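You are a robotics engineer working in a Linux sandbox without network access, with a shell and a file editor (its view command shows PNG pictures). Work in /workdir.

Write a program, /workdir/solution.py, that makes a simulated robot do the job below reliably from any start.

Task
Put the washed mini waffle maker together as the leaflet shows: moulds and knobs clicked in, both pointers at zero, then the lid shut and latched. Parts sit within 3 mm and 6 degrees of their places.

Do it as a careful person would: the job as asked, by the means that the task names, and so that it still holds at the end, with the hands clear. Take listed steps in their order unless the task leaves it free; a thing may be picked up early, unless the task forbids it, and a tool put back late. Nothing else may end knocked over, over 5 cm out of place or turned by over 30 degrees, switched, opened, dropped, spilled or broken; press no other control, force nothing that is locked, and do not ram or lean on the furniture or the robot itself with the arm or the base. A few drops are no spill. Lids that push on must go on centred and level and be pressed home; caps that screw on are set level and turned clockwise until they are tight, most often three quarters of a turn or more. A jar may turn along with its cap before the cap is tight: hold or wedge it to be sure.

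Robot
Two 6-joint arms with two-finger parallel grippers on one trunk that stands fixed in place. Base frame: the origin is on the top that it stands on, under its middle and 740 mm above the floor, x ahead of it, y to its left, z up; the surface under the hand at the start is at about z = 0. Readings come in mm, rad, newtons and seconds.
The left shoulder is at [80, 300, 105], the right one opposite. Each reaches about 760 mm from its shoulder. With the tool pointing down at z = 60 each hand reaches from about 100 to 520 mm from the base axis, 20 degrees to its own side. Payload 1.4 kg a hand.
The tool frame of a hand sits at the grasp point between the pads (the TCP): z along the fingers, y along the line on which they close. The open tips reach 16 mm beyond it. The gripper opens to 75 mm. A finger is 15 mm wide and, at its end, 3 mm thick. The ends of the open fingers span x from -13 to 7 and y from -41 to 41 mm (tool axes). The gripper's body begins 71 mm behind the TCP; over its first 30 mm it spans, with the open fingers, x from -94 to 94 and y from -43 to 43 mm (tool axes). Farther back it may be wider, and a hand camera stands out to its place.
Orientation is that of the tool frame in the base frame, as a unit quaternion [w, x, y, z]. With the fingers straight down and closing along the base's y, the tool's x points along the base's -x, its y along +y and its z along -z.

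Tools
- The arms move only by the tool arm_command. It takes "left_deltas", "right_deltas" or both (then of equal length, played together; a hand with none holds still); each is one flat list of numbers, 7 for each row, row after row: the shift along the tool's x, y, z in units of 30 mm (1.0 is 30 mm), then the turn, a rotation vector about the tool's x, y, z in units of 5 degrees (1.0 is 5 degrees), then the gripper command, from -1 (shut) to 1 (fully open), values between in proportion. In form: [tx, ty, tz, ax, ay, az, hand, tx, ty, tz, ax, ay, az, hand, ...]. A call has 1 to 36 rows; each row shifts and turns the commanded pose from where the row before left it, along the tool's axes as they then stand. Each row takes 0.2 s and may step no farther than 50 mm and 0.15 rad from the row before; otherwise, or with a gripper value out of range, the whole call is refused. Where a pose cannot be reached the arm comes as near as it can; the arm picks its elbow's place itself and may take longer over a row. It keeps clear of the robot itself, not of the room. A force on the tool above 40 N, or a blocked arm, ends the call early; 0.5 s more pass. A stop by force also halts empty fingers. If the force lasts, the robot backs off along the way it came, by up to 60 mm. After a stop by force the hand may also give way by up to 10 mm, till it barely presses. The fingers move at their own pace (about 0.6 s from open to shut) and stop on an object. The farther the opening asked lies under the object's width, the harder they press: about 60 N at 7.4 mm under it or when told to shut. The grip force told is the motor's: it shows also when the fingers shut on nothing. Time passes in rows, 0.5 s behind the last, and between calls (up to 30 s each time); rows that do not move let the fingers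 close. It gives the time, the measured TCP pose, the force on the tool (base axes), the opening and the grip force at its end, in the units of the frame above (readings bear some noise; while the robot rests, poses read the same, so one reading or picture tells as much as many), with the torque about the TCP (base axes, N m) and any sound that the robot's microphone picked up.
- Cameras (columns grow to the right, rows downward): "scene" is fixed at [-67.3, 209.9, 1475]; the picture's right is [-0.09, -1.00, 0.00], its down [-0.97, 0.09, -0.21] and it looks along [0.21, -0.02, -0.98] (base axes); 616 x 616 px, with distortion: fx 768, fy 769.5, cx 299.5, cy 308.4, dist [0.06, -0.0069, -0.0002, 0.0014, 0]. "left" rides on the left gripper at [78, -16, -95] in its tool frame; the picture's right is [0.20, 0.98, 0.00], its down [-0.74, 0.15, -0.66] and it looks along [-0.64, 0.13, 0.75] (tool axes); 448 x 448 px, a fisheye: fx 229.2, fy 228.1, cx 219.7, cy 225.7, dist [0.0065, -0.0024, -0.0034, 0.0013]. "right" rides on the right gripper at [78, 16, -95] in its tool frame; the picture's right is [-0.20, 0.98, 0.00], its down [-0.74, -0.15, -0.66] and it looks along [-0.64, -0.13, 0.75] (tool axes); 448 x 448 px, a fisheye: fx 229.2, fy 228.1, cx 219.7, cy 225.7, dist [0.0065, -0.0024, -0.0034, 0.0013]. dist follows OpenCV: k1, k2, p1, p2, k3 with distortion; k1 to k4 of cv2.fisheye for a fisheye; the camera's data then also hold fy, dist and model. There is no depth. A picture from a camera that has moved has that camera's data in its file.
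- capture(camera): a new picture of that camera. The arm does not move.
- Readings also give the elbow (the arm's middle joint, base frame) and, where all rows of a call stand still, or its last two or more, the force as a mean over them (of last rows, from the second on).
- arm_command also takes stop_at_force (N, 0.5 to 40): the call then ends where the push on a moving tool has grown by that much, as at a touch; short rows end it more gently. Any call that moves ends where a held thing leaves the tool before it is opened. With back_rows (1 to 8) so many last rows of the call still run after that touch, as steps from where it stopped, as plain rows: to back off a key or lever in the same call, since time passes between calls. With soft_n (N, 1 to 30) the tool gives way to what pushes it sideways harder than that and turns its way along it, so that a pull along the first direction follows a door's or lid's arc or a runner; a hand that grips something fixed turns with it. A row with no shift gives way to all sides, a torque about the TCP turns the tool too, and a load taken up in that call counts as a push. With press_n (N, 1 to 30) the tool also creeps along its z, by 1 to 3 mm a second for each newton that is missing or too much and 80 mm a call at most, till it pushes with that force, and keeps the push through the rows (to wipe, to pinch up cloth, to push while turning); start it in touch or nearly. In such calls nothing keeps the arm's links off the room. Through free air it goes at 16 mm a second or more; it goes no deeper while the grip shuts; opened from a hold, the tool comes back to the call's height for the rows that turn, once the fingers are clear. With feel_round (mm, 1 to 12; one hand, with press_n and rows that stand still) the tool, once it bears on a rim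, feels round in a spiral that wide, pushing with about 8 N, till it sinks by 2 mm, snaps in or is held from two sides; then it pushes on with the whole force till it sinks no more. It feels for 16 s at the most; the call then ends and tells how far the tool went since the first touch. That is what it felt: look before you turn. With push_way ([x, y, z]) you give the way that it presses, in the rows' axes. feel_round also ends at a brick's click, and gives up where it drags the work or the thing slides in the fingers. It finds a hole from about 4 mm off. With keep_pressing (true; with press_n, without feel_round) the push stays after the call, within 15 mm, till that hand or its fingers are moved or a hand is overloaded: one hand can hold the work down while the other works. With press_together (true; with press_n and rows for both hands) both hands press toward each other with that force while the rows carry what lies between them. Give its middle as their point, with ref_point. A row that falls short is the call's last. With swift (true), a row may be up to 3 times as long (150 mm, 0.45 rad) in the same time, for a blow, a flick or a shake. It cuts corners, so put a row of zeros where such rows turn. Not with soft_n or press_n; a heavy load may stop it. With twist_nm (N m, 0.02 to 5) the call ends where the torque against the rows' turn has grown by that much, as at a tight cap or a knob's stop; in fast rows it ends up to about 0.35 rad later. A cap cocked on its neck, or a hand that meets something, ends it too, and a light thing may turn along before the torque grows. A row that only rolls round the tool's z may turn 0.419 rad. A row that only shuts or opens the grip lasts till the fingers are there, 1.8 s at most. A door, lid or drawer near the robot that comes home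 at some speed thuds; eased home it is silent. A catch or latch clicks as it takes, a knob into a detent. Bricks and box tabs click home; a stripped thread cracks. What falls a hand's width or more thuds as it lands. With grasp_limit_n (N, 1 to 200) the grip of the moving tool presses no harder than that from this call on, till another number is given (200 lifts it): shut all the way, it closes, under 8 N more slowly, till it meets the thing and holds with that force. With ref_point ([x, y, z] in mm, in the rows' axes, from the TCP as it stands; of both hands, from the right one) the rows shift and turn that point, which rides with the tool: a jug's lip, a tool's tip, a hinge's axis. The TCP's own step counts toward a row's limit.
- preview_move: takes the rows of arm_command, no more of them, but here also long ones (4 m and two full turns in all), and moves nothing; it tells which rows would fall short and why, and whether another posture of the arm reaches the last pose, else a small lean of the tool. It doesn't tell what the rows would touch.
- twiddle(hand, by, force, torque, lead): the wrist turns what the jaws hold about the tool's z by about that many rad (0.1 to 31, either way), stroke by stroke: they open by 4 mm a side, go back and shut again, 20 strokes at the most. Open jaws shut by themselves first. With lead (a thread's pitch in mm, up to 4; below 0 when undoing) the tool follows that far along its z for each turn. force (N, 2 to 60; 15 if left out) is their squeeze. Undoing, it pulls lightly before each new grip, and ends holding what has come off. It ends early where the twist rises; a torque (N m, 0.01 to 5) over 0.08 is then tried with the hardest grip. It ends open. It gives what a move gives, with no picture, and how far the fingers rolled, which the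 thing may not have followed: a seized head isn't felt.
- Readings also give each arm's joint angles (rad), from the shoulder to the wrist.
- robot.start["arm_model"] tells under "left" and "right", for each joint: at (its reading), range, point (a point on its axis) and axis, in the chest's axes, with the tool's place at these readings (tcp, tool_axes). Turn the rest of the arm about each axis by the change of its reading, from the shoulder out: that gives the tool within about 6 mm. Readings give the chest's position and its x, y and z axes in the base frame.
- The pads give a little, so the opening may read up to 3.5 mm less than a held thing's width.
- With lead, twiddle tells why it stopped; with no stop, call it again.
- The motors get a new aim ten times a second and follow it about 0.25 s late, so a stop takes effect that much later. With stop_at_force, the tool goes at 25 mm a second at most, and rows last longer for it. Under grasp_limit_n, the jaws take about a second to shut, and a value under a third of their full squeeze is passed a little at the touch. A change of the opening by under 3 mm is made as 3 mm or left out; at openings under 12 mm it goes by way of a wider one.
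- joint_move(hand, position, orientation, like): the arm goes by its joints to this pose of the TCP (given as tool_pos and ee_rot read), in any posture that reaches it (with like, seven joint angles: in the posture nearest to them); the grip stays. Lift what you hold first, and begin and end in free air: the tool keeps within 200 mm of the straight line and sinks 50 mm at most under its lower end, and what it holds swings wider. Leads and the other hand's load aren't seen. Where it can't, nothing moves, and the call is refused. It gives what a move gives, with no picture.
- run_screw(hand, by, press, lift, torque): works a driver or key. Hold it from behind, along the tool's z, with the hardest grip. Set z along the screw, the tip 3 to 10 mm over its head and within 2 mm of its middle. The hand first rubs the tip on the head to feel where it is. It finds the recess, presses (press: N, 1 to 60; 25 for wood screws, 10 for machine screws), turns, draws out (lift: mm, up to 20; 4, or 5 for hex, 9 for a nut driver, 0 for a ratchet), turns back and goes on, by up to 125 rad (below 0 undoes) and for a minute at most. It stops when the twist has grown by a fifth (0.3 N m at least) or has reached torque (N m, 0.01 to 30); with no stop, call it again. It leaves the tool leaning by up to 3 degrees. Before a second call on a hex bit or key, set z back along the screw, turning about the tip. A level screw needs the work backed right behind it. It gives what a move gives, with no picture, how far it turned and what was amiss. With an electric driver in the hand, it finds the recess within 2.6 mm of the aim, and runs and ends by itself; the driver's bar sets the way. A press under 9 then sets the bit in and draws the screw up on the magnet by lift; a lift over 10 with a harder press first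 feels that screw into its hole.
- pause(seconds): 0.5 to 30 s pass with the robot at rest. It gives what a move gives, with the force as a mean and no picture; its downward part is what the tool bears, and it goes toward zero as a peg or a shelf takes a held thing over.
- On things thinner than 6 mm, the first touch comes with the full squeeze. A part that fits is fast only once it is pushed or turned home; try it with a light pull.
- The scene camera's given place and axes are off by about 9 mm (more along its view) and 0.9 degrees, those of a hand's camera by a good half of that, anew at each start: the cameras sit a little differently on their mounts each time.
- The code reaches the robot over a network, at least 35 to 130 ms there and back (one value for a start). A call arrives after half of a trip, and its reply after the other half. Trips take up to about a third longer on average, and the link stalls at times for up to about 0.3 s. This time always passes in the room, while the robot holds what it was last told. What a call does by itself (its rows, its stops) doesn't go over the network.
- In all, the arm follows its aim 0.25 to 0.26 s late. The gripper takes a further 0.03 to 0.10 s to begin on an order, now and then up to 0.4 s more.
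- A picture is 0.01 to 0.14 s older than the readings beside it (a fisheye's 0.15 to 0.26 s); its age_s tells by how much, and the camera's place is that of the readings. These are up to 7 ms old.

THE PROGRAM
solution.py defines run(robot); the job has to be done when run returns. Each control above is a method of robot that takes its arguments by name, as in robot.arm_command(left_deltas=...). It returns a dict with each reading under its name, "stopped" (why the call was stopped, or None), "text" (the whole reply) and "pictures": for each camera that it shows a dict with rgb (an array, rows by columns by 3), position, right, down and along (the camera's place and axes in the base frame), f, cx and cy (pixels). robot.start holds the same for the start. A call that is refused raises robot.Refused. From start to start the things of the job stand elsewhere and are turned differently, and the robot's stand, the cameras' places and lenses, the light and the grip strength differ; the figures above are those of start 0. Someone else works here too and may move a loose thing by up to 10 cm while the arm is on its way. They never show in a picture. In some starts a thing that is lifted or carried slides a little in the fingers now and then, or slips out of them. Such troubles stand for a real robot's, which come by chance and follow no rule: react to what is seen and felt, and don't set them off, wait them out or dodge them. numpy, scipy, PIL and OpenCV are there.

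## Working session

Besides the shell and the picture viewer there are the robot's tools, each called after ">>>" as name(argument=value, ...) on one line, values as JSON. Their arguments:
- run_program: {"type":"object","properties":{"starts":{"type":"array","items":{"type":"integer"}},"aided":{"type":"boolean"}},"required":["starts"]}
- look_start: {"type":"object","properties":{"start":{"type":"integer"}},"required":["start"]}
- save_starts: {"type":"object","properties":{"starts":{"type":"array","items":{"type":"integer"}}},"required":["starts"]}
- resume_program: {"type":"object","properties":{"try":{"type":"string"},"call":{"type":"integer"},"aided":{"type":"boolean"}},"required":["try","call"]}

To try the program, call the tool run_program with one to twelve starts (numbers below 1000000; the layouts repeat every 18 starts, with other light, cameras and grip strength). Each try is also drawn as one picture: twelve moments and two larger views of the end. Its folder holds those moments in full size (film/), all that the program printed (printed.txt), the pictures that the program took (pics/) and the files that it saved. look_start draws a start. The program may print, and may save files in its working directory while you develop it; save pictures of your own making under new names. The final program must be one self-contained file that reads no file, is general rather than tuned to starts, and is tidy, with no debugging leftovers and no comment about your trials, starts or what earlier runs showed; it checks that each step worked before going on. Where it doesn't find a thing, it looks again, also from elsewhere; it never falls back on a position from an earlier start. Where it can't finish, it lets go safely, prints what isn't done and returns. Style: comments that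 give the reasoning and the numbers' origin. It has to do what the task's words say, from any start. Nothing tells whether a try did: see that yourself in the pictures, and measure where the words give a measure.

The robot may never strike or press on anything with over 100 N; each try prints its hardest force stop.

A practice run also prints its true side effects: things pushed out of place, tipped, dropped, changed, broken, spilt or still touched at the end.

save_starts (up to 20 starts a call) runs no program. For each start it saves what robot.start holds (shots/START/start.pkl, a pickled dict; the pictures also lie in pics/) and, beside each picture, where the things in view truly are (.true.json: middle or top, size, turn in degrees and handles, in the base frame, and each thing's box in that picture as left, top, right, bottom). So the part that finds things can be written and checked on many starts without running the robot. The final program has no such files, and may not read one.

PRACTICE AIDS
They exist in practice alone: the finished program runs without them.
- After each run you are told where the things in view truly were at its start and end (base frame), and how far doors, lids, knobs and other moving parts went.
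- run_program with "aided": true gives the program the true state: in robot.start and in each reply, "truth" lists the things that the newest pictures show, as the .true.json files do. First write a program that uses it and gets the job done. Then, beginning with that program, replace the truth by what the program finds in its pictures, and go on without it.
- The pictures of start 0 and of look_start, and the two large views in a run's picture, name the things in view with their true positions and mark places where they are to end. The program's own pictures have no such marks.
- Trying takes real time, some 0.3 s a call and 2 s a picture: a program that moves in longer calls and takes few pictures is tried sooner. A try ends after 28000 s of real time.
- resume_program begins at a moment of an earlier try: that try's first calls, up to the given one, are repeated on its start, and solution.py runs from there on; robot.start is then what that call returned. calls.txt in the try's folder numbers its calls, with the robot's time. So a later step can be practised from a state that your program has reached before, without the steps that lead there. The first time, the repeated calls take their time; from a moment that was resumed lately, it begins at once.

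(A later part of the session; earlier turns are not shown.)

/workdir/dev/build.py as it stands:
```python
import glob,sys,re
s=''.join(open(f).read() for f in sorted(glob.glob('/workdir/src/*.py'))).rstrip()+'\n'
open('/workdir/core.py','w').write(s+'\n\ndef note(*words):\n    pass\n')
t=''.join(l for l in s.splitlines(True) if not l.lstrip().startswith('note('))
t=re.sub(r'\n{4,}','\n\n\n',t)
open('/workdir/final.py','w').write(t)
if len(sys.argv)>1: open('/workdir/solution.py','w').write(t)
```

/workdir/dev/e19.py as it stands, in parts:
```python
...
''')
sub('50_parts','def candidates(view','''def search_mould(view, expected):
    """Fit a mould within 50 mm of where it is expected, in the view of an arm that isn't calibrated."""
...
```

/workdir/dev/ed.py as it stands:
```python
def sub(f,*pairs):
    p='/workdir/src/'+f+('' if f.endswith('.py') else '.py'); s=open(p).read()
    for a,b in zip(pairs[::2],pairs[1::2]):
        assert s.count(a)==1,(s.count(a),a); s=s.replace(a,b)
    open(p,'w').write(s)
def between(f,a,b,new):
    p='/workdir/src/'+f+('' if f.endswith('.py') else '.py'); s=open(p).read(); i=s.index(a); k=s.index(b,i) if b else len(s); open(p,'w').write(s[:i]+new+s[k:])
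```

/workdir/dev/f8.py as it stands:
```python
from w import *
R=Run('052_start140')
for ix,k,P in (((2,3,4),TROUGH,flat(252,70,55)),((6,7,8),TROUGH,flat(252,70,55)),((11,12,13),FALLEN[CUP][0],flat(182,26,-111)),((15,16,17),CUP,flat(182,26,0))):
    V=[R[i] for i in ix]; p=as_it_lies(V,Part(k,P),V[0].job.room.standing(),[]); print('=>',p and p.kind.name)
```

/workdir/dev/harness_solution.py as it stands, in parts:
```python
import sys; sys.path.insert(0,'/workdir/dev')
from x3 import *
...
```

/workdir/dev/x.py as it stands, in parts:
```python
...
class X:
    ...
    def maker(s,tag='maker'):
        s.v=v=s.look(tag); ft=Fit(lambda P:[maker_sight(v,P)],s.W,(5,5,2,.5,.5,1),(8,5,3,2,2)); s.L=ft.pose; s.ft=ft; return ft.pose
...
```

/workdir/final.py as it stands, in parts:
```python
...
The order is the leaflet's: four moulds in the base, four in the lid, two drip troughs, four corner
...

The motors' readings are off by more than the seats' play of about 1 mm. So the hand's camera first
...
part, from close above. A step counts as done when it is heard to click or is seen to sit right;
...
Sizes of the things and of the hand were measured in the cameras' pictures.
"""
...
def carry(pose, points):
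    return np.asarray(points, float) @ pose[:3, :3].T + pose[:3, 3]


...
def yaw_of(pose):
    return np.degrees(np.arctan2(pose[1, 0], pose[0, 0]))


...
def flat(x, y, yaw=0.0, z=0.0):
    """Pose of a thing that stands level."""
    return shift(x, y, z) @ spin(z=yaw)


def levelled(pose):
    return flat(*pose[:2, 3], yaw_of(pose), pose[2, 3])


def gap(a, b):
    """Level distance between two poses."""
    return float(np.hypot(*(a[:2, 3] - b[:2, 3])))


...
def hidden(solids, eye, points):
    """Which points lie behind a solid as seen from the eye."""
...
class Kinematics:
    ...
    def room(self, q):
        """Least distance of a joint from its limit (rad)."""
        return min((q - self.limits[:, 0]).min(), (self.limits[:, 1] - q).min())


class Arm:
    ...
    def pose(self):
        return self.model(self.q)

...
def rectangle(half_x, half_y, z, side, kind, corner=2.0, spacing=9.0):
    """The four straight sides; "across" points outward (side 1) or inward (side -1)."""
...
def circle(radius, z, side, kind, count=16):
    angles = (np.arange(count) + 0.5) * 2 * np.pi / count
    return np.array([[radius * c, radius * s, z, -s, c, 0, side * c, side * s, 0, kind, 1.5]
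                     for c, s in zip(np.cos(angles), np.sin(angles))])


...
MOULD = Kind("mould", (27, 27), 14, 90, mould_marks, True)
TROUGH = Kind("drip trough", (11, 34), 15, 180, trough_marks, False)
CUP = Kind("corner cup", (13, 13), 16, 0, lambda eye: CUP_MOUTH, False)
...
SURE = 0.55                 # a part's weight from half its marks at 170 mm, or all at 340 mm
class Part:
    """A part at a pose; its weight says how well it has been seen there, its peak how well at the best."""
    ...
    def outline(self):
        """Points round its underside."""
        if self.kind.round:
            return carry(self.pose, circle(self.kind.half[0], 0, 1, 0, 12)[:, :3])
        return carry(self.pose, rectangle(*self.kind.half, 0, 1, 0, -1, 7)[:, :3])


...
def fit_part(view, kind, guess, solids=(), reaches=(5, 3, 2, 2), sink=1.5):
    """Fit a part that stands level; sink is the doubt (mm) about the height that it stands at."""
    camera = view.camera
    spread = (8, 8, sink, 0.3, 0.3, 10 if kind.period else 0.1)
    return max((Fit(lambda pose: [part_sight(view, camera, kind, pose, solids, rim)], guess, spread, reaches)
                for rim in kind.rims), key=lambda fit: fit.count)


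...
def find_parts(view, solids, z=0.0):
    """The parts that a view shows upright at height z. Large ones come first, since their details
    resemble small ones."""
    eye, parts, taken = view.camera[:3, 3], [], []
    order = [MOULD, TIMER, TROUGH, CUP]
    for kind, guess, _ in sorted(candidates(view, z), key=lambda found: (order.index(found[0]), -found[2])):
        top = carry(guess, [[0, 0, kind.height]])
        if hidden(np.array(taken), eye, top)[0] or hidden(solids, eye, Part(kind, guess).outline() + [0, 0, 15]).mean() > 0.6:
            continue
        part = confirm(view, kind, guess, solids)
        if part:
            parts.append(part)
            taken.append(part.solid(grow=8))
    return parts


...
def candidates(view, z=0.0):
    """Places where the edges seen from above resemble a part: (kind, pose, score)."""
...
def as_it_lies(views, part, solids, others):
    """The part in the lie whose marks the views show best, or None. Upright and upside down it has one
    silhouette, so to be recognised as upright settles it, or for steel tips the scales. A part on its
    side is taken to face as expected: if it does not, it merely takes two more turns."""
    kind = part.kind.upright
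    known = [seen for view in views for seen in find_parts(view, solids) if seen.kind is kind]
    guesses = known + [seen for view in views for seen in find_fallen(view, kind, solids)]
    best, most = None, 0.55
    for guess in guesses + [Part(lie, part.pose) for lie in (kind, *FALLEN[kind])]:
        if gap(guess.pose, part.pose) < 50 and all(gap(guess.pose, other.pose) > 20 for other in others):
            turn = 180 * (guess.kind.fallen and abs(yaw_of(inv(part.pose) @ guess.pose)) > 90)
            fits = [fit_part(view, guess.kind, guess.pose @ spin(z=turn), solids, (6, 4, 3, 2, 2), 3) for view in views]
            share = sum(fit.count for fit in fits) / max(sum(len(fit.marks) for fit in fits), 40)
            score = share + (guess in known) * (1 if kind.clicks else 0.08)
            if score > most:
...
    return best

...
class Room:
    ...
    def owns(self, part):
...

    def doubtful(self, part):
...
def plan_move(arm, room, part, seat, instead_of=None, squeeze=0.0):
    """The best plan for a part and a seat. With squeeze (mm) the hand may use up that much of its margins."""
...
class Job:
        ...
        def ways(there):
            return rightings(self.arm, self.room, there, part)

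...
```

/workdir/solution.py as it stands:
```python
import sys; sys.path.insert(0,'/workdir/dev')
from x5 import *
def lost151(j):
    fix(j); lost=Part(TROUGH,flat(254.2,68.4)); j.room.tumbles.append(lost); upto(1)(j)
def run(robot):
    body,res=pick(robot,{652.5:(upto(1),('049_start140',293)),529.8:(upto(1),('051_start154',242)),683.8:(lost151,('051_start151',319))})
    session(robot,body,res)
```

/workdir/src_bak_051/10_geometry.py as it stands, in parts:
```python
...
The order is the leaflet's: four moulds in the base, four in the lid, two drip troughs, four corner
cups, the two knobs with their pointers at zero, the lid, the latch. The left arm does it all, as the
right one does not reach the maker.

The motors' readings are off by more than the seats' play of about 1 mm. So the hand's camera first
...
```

```bash
cd /workdir; for r in runs/056_*; do echo == $r; cat $r/printed.txt; grep -v "TEXT\|  maker\|  held" $r/notes.txt | cut -c1-150; done
```

```text
== runs/056_start151
Trying again: the hand has no free way to (-94, 242, 71)
Trying again: the hand has no free way to (-94, 242, 71)
Trying again: the hand has no free way to (-94, 242, 71)
Trying again: the hand has no free way to (-94, 242, 71)
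Trying again: the hand has no free way to (-94, 242, 71)
Trying again: the hand has no free way to (-94, 242, 71)
Trying again: the hand has no free way to (-94, 242, 71)
Trying again: the hand has no free way to (-94, 242, 71)
Trying again: the hand has no free way to (-94, 242, 71)
Trying again: the hand has no free way to (-94, 242, 71)
Stopped: a drip trough could not be put into its seat
['drip trough (1) not seated', 'corner cup (4) not seated', 'heat knob (1) not seated', 'timer knob (1) not seated', 'lid not shut', 'lid not latched']
real 932 cpu 299 pics 79
319 p-1 border -151.72
349 p14 FALLEN drip trough upside down [263.9 138.6] 52.67 0.56
365 p21   lies drip trough [263.9 138.6] 52.67 0.12
365 p21   lies drip trough on its side [263.9 138.6] 52.67 0.14
365 p21   lies drip trough upside down [263.9 138.6] 52.67 0.15
372 p24   lies drip trough on its side [255.4 238.4] 32.13 0.64
372 p24   lies drip trough upside down [253.1 237.3] 30.94 0.45
372 p24   lies drip trough on its side [254.2 241.9] 30.02 0.69
372 p24   lies drip trough [250.9 244.4] 29.72 0.26
372 p24   lies drip trough on its side [250.9 244.4] 29.72 0.49
372 p24   lies drip trough upside down [250.9 244.4] 29.72 0.39
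418 p46   lies drip trough on its side [255.3 238.4] 31.41 0.67
418 p46   lies drip trough on its side [254.5 234.8] 30.00 0.63
418 p46   lies drip trough on its side [253.8 242.2] 29.90 0.69
418 p46   lies drip trough upside down [255.2 243.6] 29.13 0.39
418 p46   lies drip trough [254.5 242.3] 30.10 0.32
418 p46   lies drip trough on its side [254.5 242.3] 30.10 0.71
418 p46   lies drip trough upside down [254.5 242.3] 30.10 0.43
449 p61 FALLEN drip trough on its side [163.3 350.2] 25.92 0.66
449 p61 FALLEN drip trough upside down [-103.8  238.1] 87.45 0.66
460 p66   lies drip trough on its side [255.9 238.7] 31.21 0.68
460 p66   lies drip trough on its side [254.4 235.1] 30.08 0.70
460 p66   lies drip trough on its side [253.8 241.7] 29.98 0.65
460 p66   lies drip trough [254.  242.7] 29.97 0.27
460 p66   lies drip trough on its side [254.  242.7] 29.97 0.61
460 p66   lies drip trough upside down [254.  242.7] 29.97 0.44
460 p66   tight way -42.34 53.77 67.09
460 p66 TROUBLE the hand has no free way to (-94, 242, 71)
471 p69   lies drip trough on its side [254.9 238.6] 30.28 0.73
471 p69   lies drip trough on its side [253.5 241.6] 29.90 0.65
471 p69   lies drip trough [253.9 241.8] 30.03 0.30
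471 p69   lies drip trough on its side [253.9 241.8] 30.03 0.65
471 p69   lies drip trough upside down [253.9 241.8] 30.03 0.47
471 p69 drag [-34.9 -54.8   0. ]
471 p69 hold drip trough on its side [255.2 238.6] 27.00 15.00 lean 6.00 cost 27.79
474 p70   refit 0.69 24 [-0.1 -2.7  0.9 -0.  -0.   0.7]
477 p70   came down [-0.1 -0.2  1. ] [1, 2]
478 p70   gripped 14.60
479 p70   slid 4.81 [-0.8 -7.4  3.8] [ 3.9  0.  -0.5] 14.60
480 p70   slid 4.17 [ -5.6 -14.1   3.2] [ 4.2 -0.3 -0.6] 14.60
481 p70   slid 0.99 [-11.2 -17.9   0.8] [ 3.6  0.6 -0.4] 14.60
482 p70   slid 1.00 [-14.8 -24.7   0.7] [ 3.2 -0.3 -0.9] 14.60
483 p70   slid 1.71 [-18.9 -31.8   1. ] [ 3.3 -0.9  1.4] 14.60
484 p70   slid 0.64 [-23.  -35.9   0. ] [ 2.6 -1.1  1.5] 14.60
485 p70   slid 0.87 [-26.8 -41.8   0.1] [2.7 1.5 0. ] 14.60
486 p70   slid 0.47 [-31.4 -48.7   0.3] [3.  0.9 1.3] 14.60
487 p70   slid 1.61 [-34.3 -53.1  -0.3] [-0.3  1.8  0.9] 14.60
500 p73   lies drip trough on its side [221.2 184.4] 30.18 0.67
500 p73   lies drip trough on its side [222.  187.9] 31.50 0.63
500 p73   lies drip trough [222.1 183.1] 30.98 0.37
500 p73   lies drip trough on its side [222.1 183.1] 30.98 0.64
500 p73   lies drip trough upside down [222.1 183.1] 30.98 0.47
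500 p73 drag [ 25.9 -30.5   0. ]
500 p73 hold drip trough on its side [222.2 188.2] 27.00 15.00 lean 0.00 cost 14.79
503 p74   refit 0.62 24 [-0.7 -0.2 -0.   0.   0.  -0.2]
505 p74   came down [ 0.4 -0.6  1. ] [1, 2]
506 p74   gripped 14.60
507 p74   slid 1.53 [ 6.2 -7.   0.8] [-3.2  3.5  0. ] 14.60
508 p74   slid 1.36 [  9.2 -11.7  -0.3] [-2.6  4.6  0.5] 14.60
509 p74   slid 1.34 [ 15.6 -19.7  -0.1] [-3.2  4.   0.2] 14.60
510 p74   slid 1.07 [ 21.6 -24.9   0.5] [-2.6  4.8  0.5] 14.60
511 p74   slid 0.95 [ 26.9 -30.6   0.3] [-2.2  4.7  0.2] 14.60
524 p77   lies drip trough on its side [252.6 157.2] 31.52 0.72
524 p77   lies drip trough on its side [249.8 154.3] 31.02 0.71
524 p77   lies drip trough on its side [250.4 158.5] 30.72 0.71
524 p77   lies drip trough [248.6 157. ] 31.21 0.36
524 p77   lies drip trough on its side [248.6 157. ] 31.21 0.73
524 p77   lies drip trough upside down [248.6 157. ] 31.21 0.41
524 p77 hold drip trough on its side [250.7 158.6] 75 68.00 lean 12.00 cost 66.33
527 p78   refit 0.66 33 [-4.5 -2.  -0.4 -0.   0.   0.6]
529 p78   came down [ 0.1 -0.6  1.2] [1, 2]
530 p78   gripped 67.60
530 p78 set down at [254.1  71.2]
533 p78   set [ 0.6 -1.6 -2.4]
538 p78   tight way -62.16 55.92 67.09
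538 p78 TROUBLE the hand has no free way to (-94, 242, 71)
543 p78   tight way -62.16 56.87 67.09
543 p78 TROUBLE the hand has no free way to (-94, 242, 71)
548 p78   tight way -62.16 57.14 67.09
548 p78 TROUBLE the hand has no free way to (-94, 242, 71)
550 p78   tight way -62.16 57.13 67.09
550 p78 TROUBLE the hand has no free way to (-94, 242, 71)
552 p78   tight way -62.16 57.13 67.09
552 p78 TROUBLE the hand has no free way to (-94, 242, 71)
554 p78   tight way -62.16 57.13 67.09
554 p78 TROUBLE the hand has no free way to (-94, 242, 71)
556 p78   tight way -62.16 57.13 67.09
556 p78 TROUBLE the hand has no free way to (-94, 242, 71)
558 p78   tight way -62.16 57.13 67.09
558 p78 TROUBLE the hand has no free way to (-94, 242, 71)
560 p78   tight way -62.16 57.13 67.09
560 p78 TROUBLE the hand has no free way to (-94, 242, 71)
```

```bash
cd /workdir/dev; cat > /tmp/e7.py <<'E'
import sys; sys.path.insert(0,'/workdir/dev')
from ed import *
sub('60_room',
'''        """Whether a find lies on this side of the neighbour's place, whose dishes may pass for the small parts."""
        return part.pose[1, 3] > self.border + (-80 if part.kind.upright is MOULD else 30)
''','''        """Whether a find lies ahead of the robot and on this side of the neighbour's place. The table's
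        edge and the neighbour's dishes may pass for small parts."""
        x, y = part.pose[:2, 3]
        return x > 30 and y > self.border + (-80 if part.kind.upright is MOULD else 30)
''')
sub('50_parts',
"""                best, most = Part(guess.kind, levelled(max(fits, key=lambda fit: fit.count).pose), 1.0), score
""","""                place = np.average([fit.pose[:3, 3] for fit in fits], 0, [fit.count ** 2 for fit in fits])
                yaw = yaw_of(max(fits, key=lambda fit: fit.count).pose)
                best, most = Part(guess.kind, flat(*place[:2], yaw, place[2]), 1.0), score
""")
sub('10_geometry',
"""cups, the two knobs with their pointers at zero, the lid, the latch. The left arm does it all, as the
right one does not reach the maker.
""","""cups, the two knobs with their pointers at zero, the lid, the latch. The left arm does the work, as the
right one does not reach the maker; that one only slides over a mould that lies too far for the left.
""",
"""after a trouble the hand is freed, the place is looked over and the step is tried again.
""","""after a trouble the hand is freed, the place is looked over and the step is tried again. A part that
has fallen over is stood up again first.
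""")
E
python /tmp/e7.py; python build.py; python lint.py ../final.py; python f8.py | grep "=>"; awk 'length>125' ../final.py; ls ../runs/056_start151/film | tail -3; cp harness_solution.py ../solution.py; cat ../solution.py
```

```text
undefined set() set() unused set() set() set()
=> drip trough on its side
=> drip trough upside down
=> corner cup on its side
=> corner cup upside down
        if hidden(np.array(taken), eye, top)[0] or hidden(solids, eye, Part(kind, guess).outline() + [0, 0, 15]).mean() > 0.6:
               TROUGH: rectangle(10.4, 33.4, 0, 1, 0, 2, 1), CUP: circle(12.4, 0, 1, 0, 100)}.get(kind, circle(13.3, 0, 1, 0, 100))
            options = [(cost + (pitch - before) ** 2, way) for before, (cost, way) in ways.items() if abs(pitch - before) <= 8]
            if count and all(gap(part.pose, other.pose) > 25 for other in room.loose if other.weight > SURE or other.kind.fallen):
            near = [pose for kind, pose, _ in candidates(view, part.pose[2, 3]) if kind is part.kind and gap(pose, part.pose) < 25]
                               for guess in [fit.pose] + [flat(*pose[:2, 3], yaw_of(part.pose), pose[2, 3]) for pose in near]],
            plans = (plan_move(arm, room, Part(kind, room.maker @ here), part.pose, squeeze=squeeze) for squeeze in (0, 2, 4))
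09_1323s.png
10_1469s.png
11_1505s.png
import sys; sys.path.insert(0,'/workdir/dev')
from x3 import *
def run(robot): session(robot,whole)
```

```bash
cd /workdir/dev; cat > /tmp/e8.py <<'E'
import sys; sys.path.insert(0,'/workdir/dev')
from ed import *
sub('50_parts',
"""        top = carry(guess, [[0, 0, kind.height]])
        if hidden(np.array(taken), eye, top)[0] or hidden(solids, eye, Part(kind, guess).outline() + [0, 0, 15]).mean() > 0.6:
""","""        top, rim = carry(guess, [[0, 0, kind.height]]), Part(kind, guess).outline() + [0, 0, 15]
        if hidden(np.array(taken), eye, top)[0] or hidden(solids, eye, rim).mean() > 0.6:
""",
"""               TROUGH: rectangle(10.4, 33.4, 0, 1, 0, 2, 1), CUP: circle(12.4, 0, 1, 0, 100)}.get(kind, circle(13.3, 0, 1, 0, 100))
""","""               TROUGH: rectangle(10.4, 33.4, 0, 1, 0, 2, 1),
               CUP: circle(12.4, 0, 1, 0, 100)}.get(kind, circle(13.3, 0, 1, 0, 100))
""")
sub('70_plan',
"""            options = [(cost + (pitch - before) ** 2, way) for before, (cost, way) in ways.items() if abs(pitch - before) <= 8]
""","""            options = [(cost + (pitch - before) ** 2, way) for before, (cost, way) in ways.items()
                       if abs(pitch - before) <= 8]
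""")
sub('80_job',
"""            if count and all(gap(part.pose, other.pose) > 25 for other in room.loose if other.weight > SURE or other.kind.fallen):
""","""            known = [other for other in room.loose if other.weight > SURE or other.kind.fallen]
            if count and all(gap(part.pose, other.pose) > 25 for other in known):
""",
"""            near = [pose for kind, pose, _ in candidates(view, part.pose[2, 3]) if kind is part.kind and gap(pose, part.pose) < 25]
            fit = max([fit] + [fit_part(view, part.kind, guess, solids)
                               for guess in [fit.pose] + [flat(*pose[:2, 3], yaw_of(part.pose), pose[2, 3]) for pose in near]],
                      key=lambda fit: fit.count)
""","""            near = [flat(*pose[:2, 3], yaw_of(part.pose), pose[2, 3]) for kind, pose, _ in candidates(view, part.pose[2, 3])
                    if kind is part.kind and gap(pose, part.pose) < 25]
            fit = max([fit] + [fit_part(view, part.kind, guess, solids) for guess in [fit.pose] + near],
                      key=lambda fit: fit.count)
""",
"""            plans = (plan_move(arm, room, Part(kind, room.maker @ here), part.pose, squeeze=squeeze) for squeeze in (0, 2, 4))
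""","""            there = Part(kind, room.maker @ here)
            plans = (plan_move(arm, room, there, part.pose, squeeze=squeeze) for squeeze in (0, 2, 4))
""")
E
python /tmp/e8.py; python build.py; python lint.py ../final.py; awk 'length>125' ../final.py
```

```text
undefined set() set() unused set() set() set()
```

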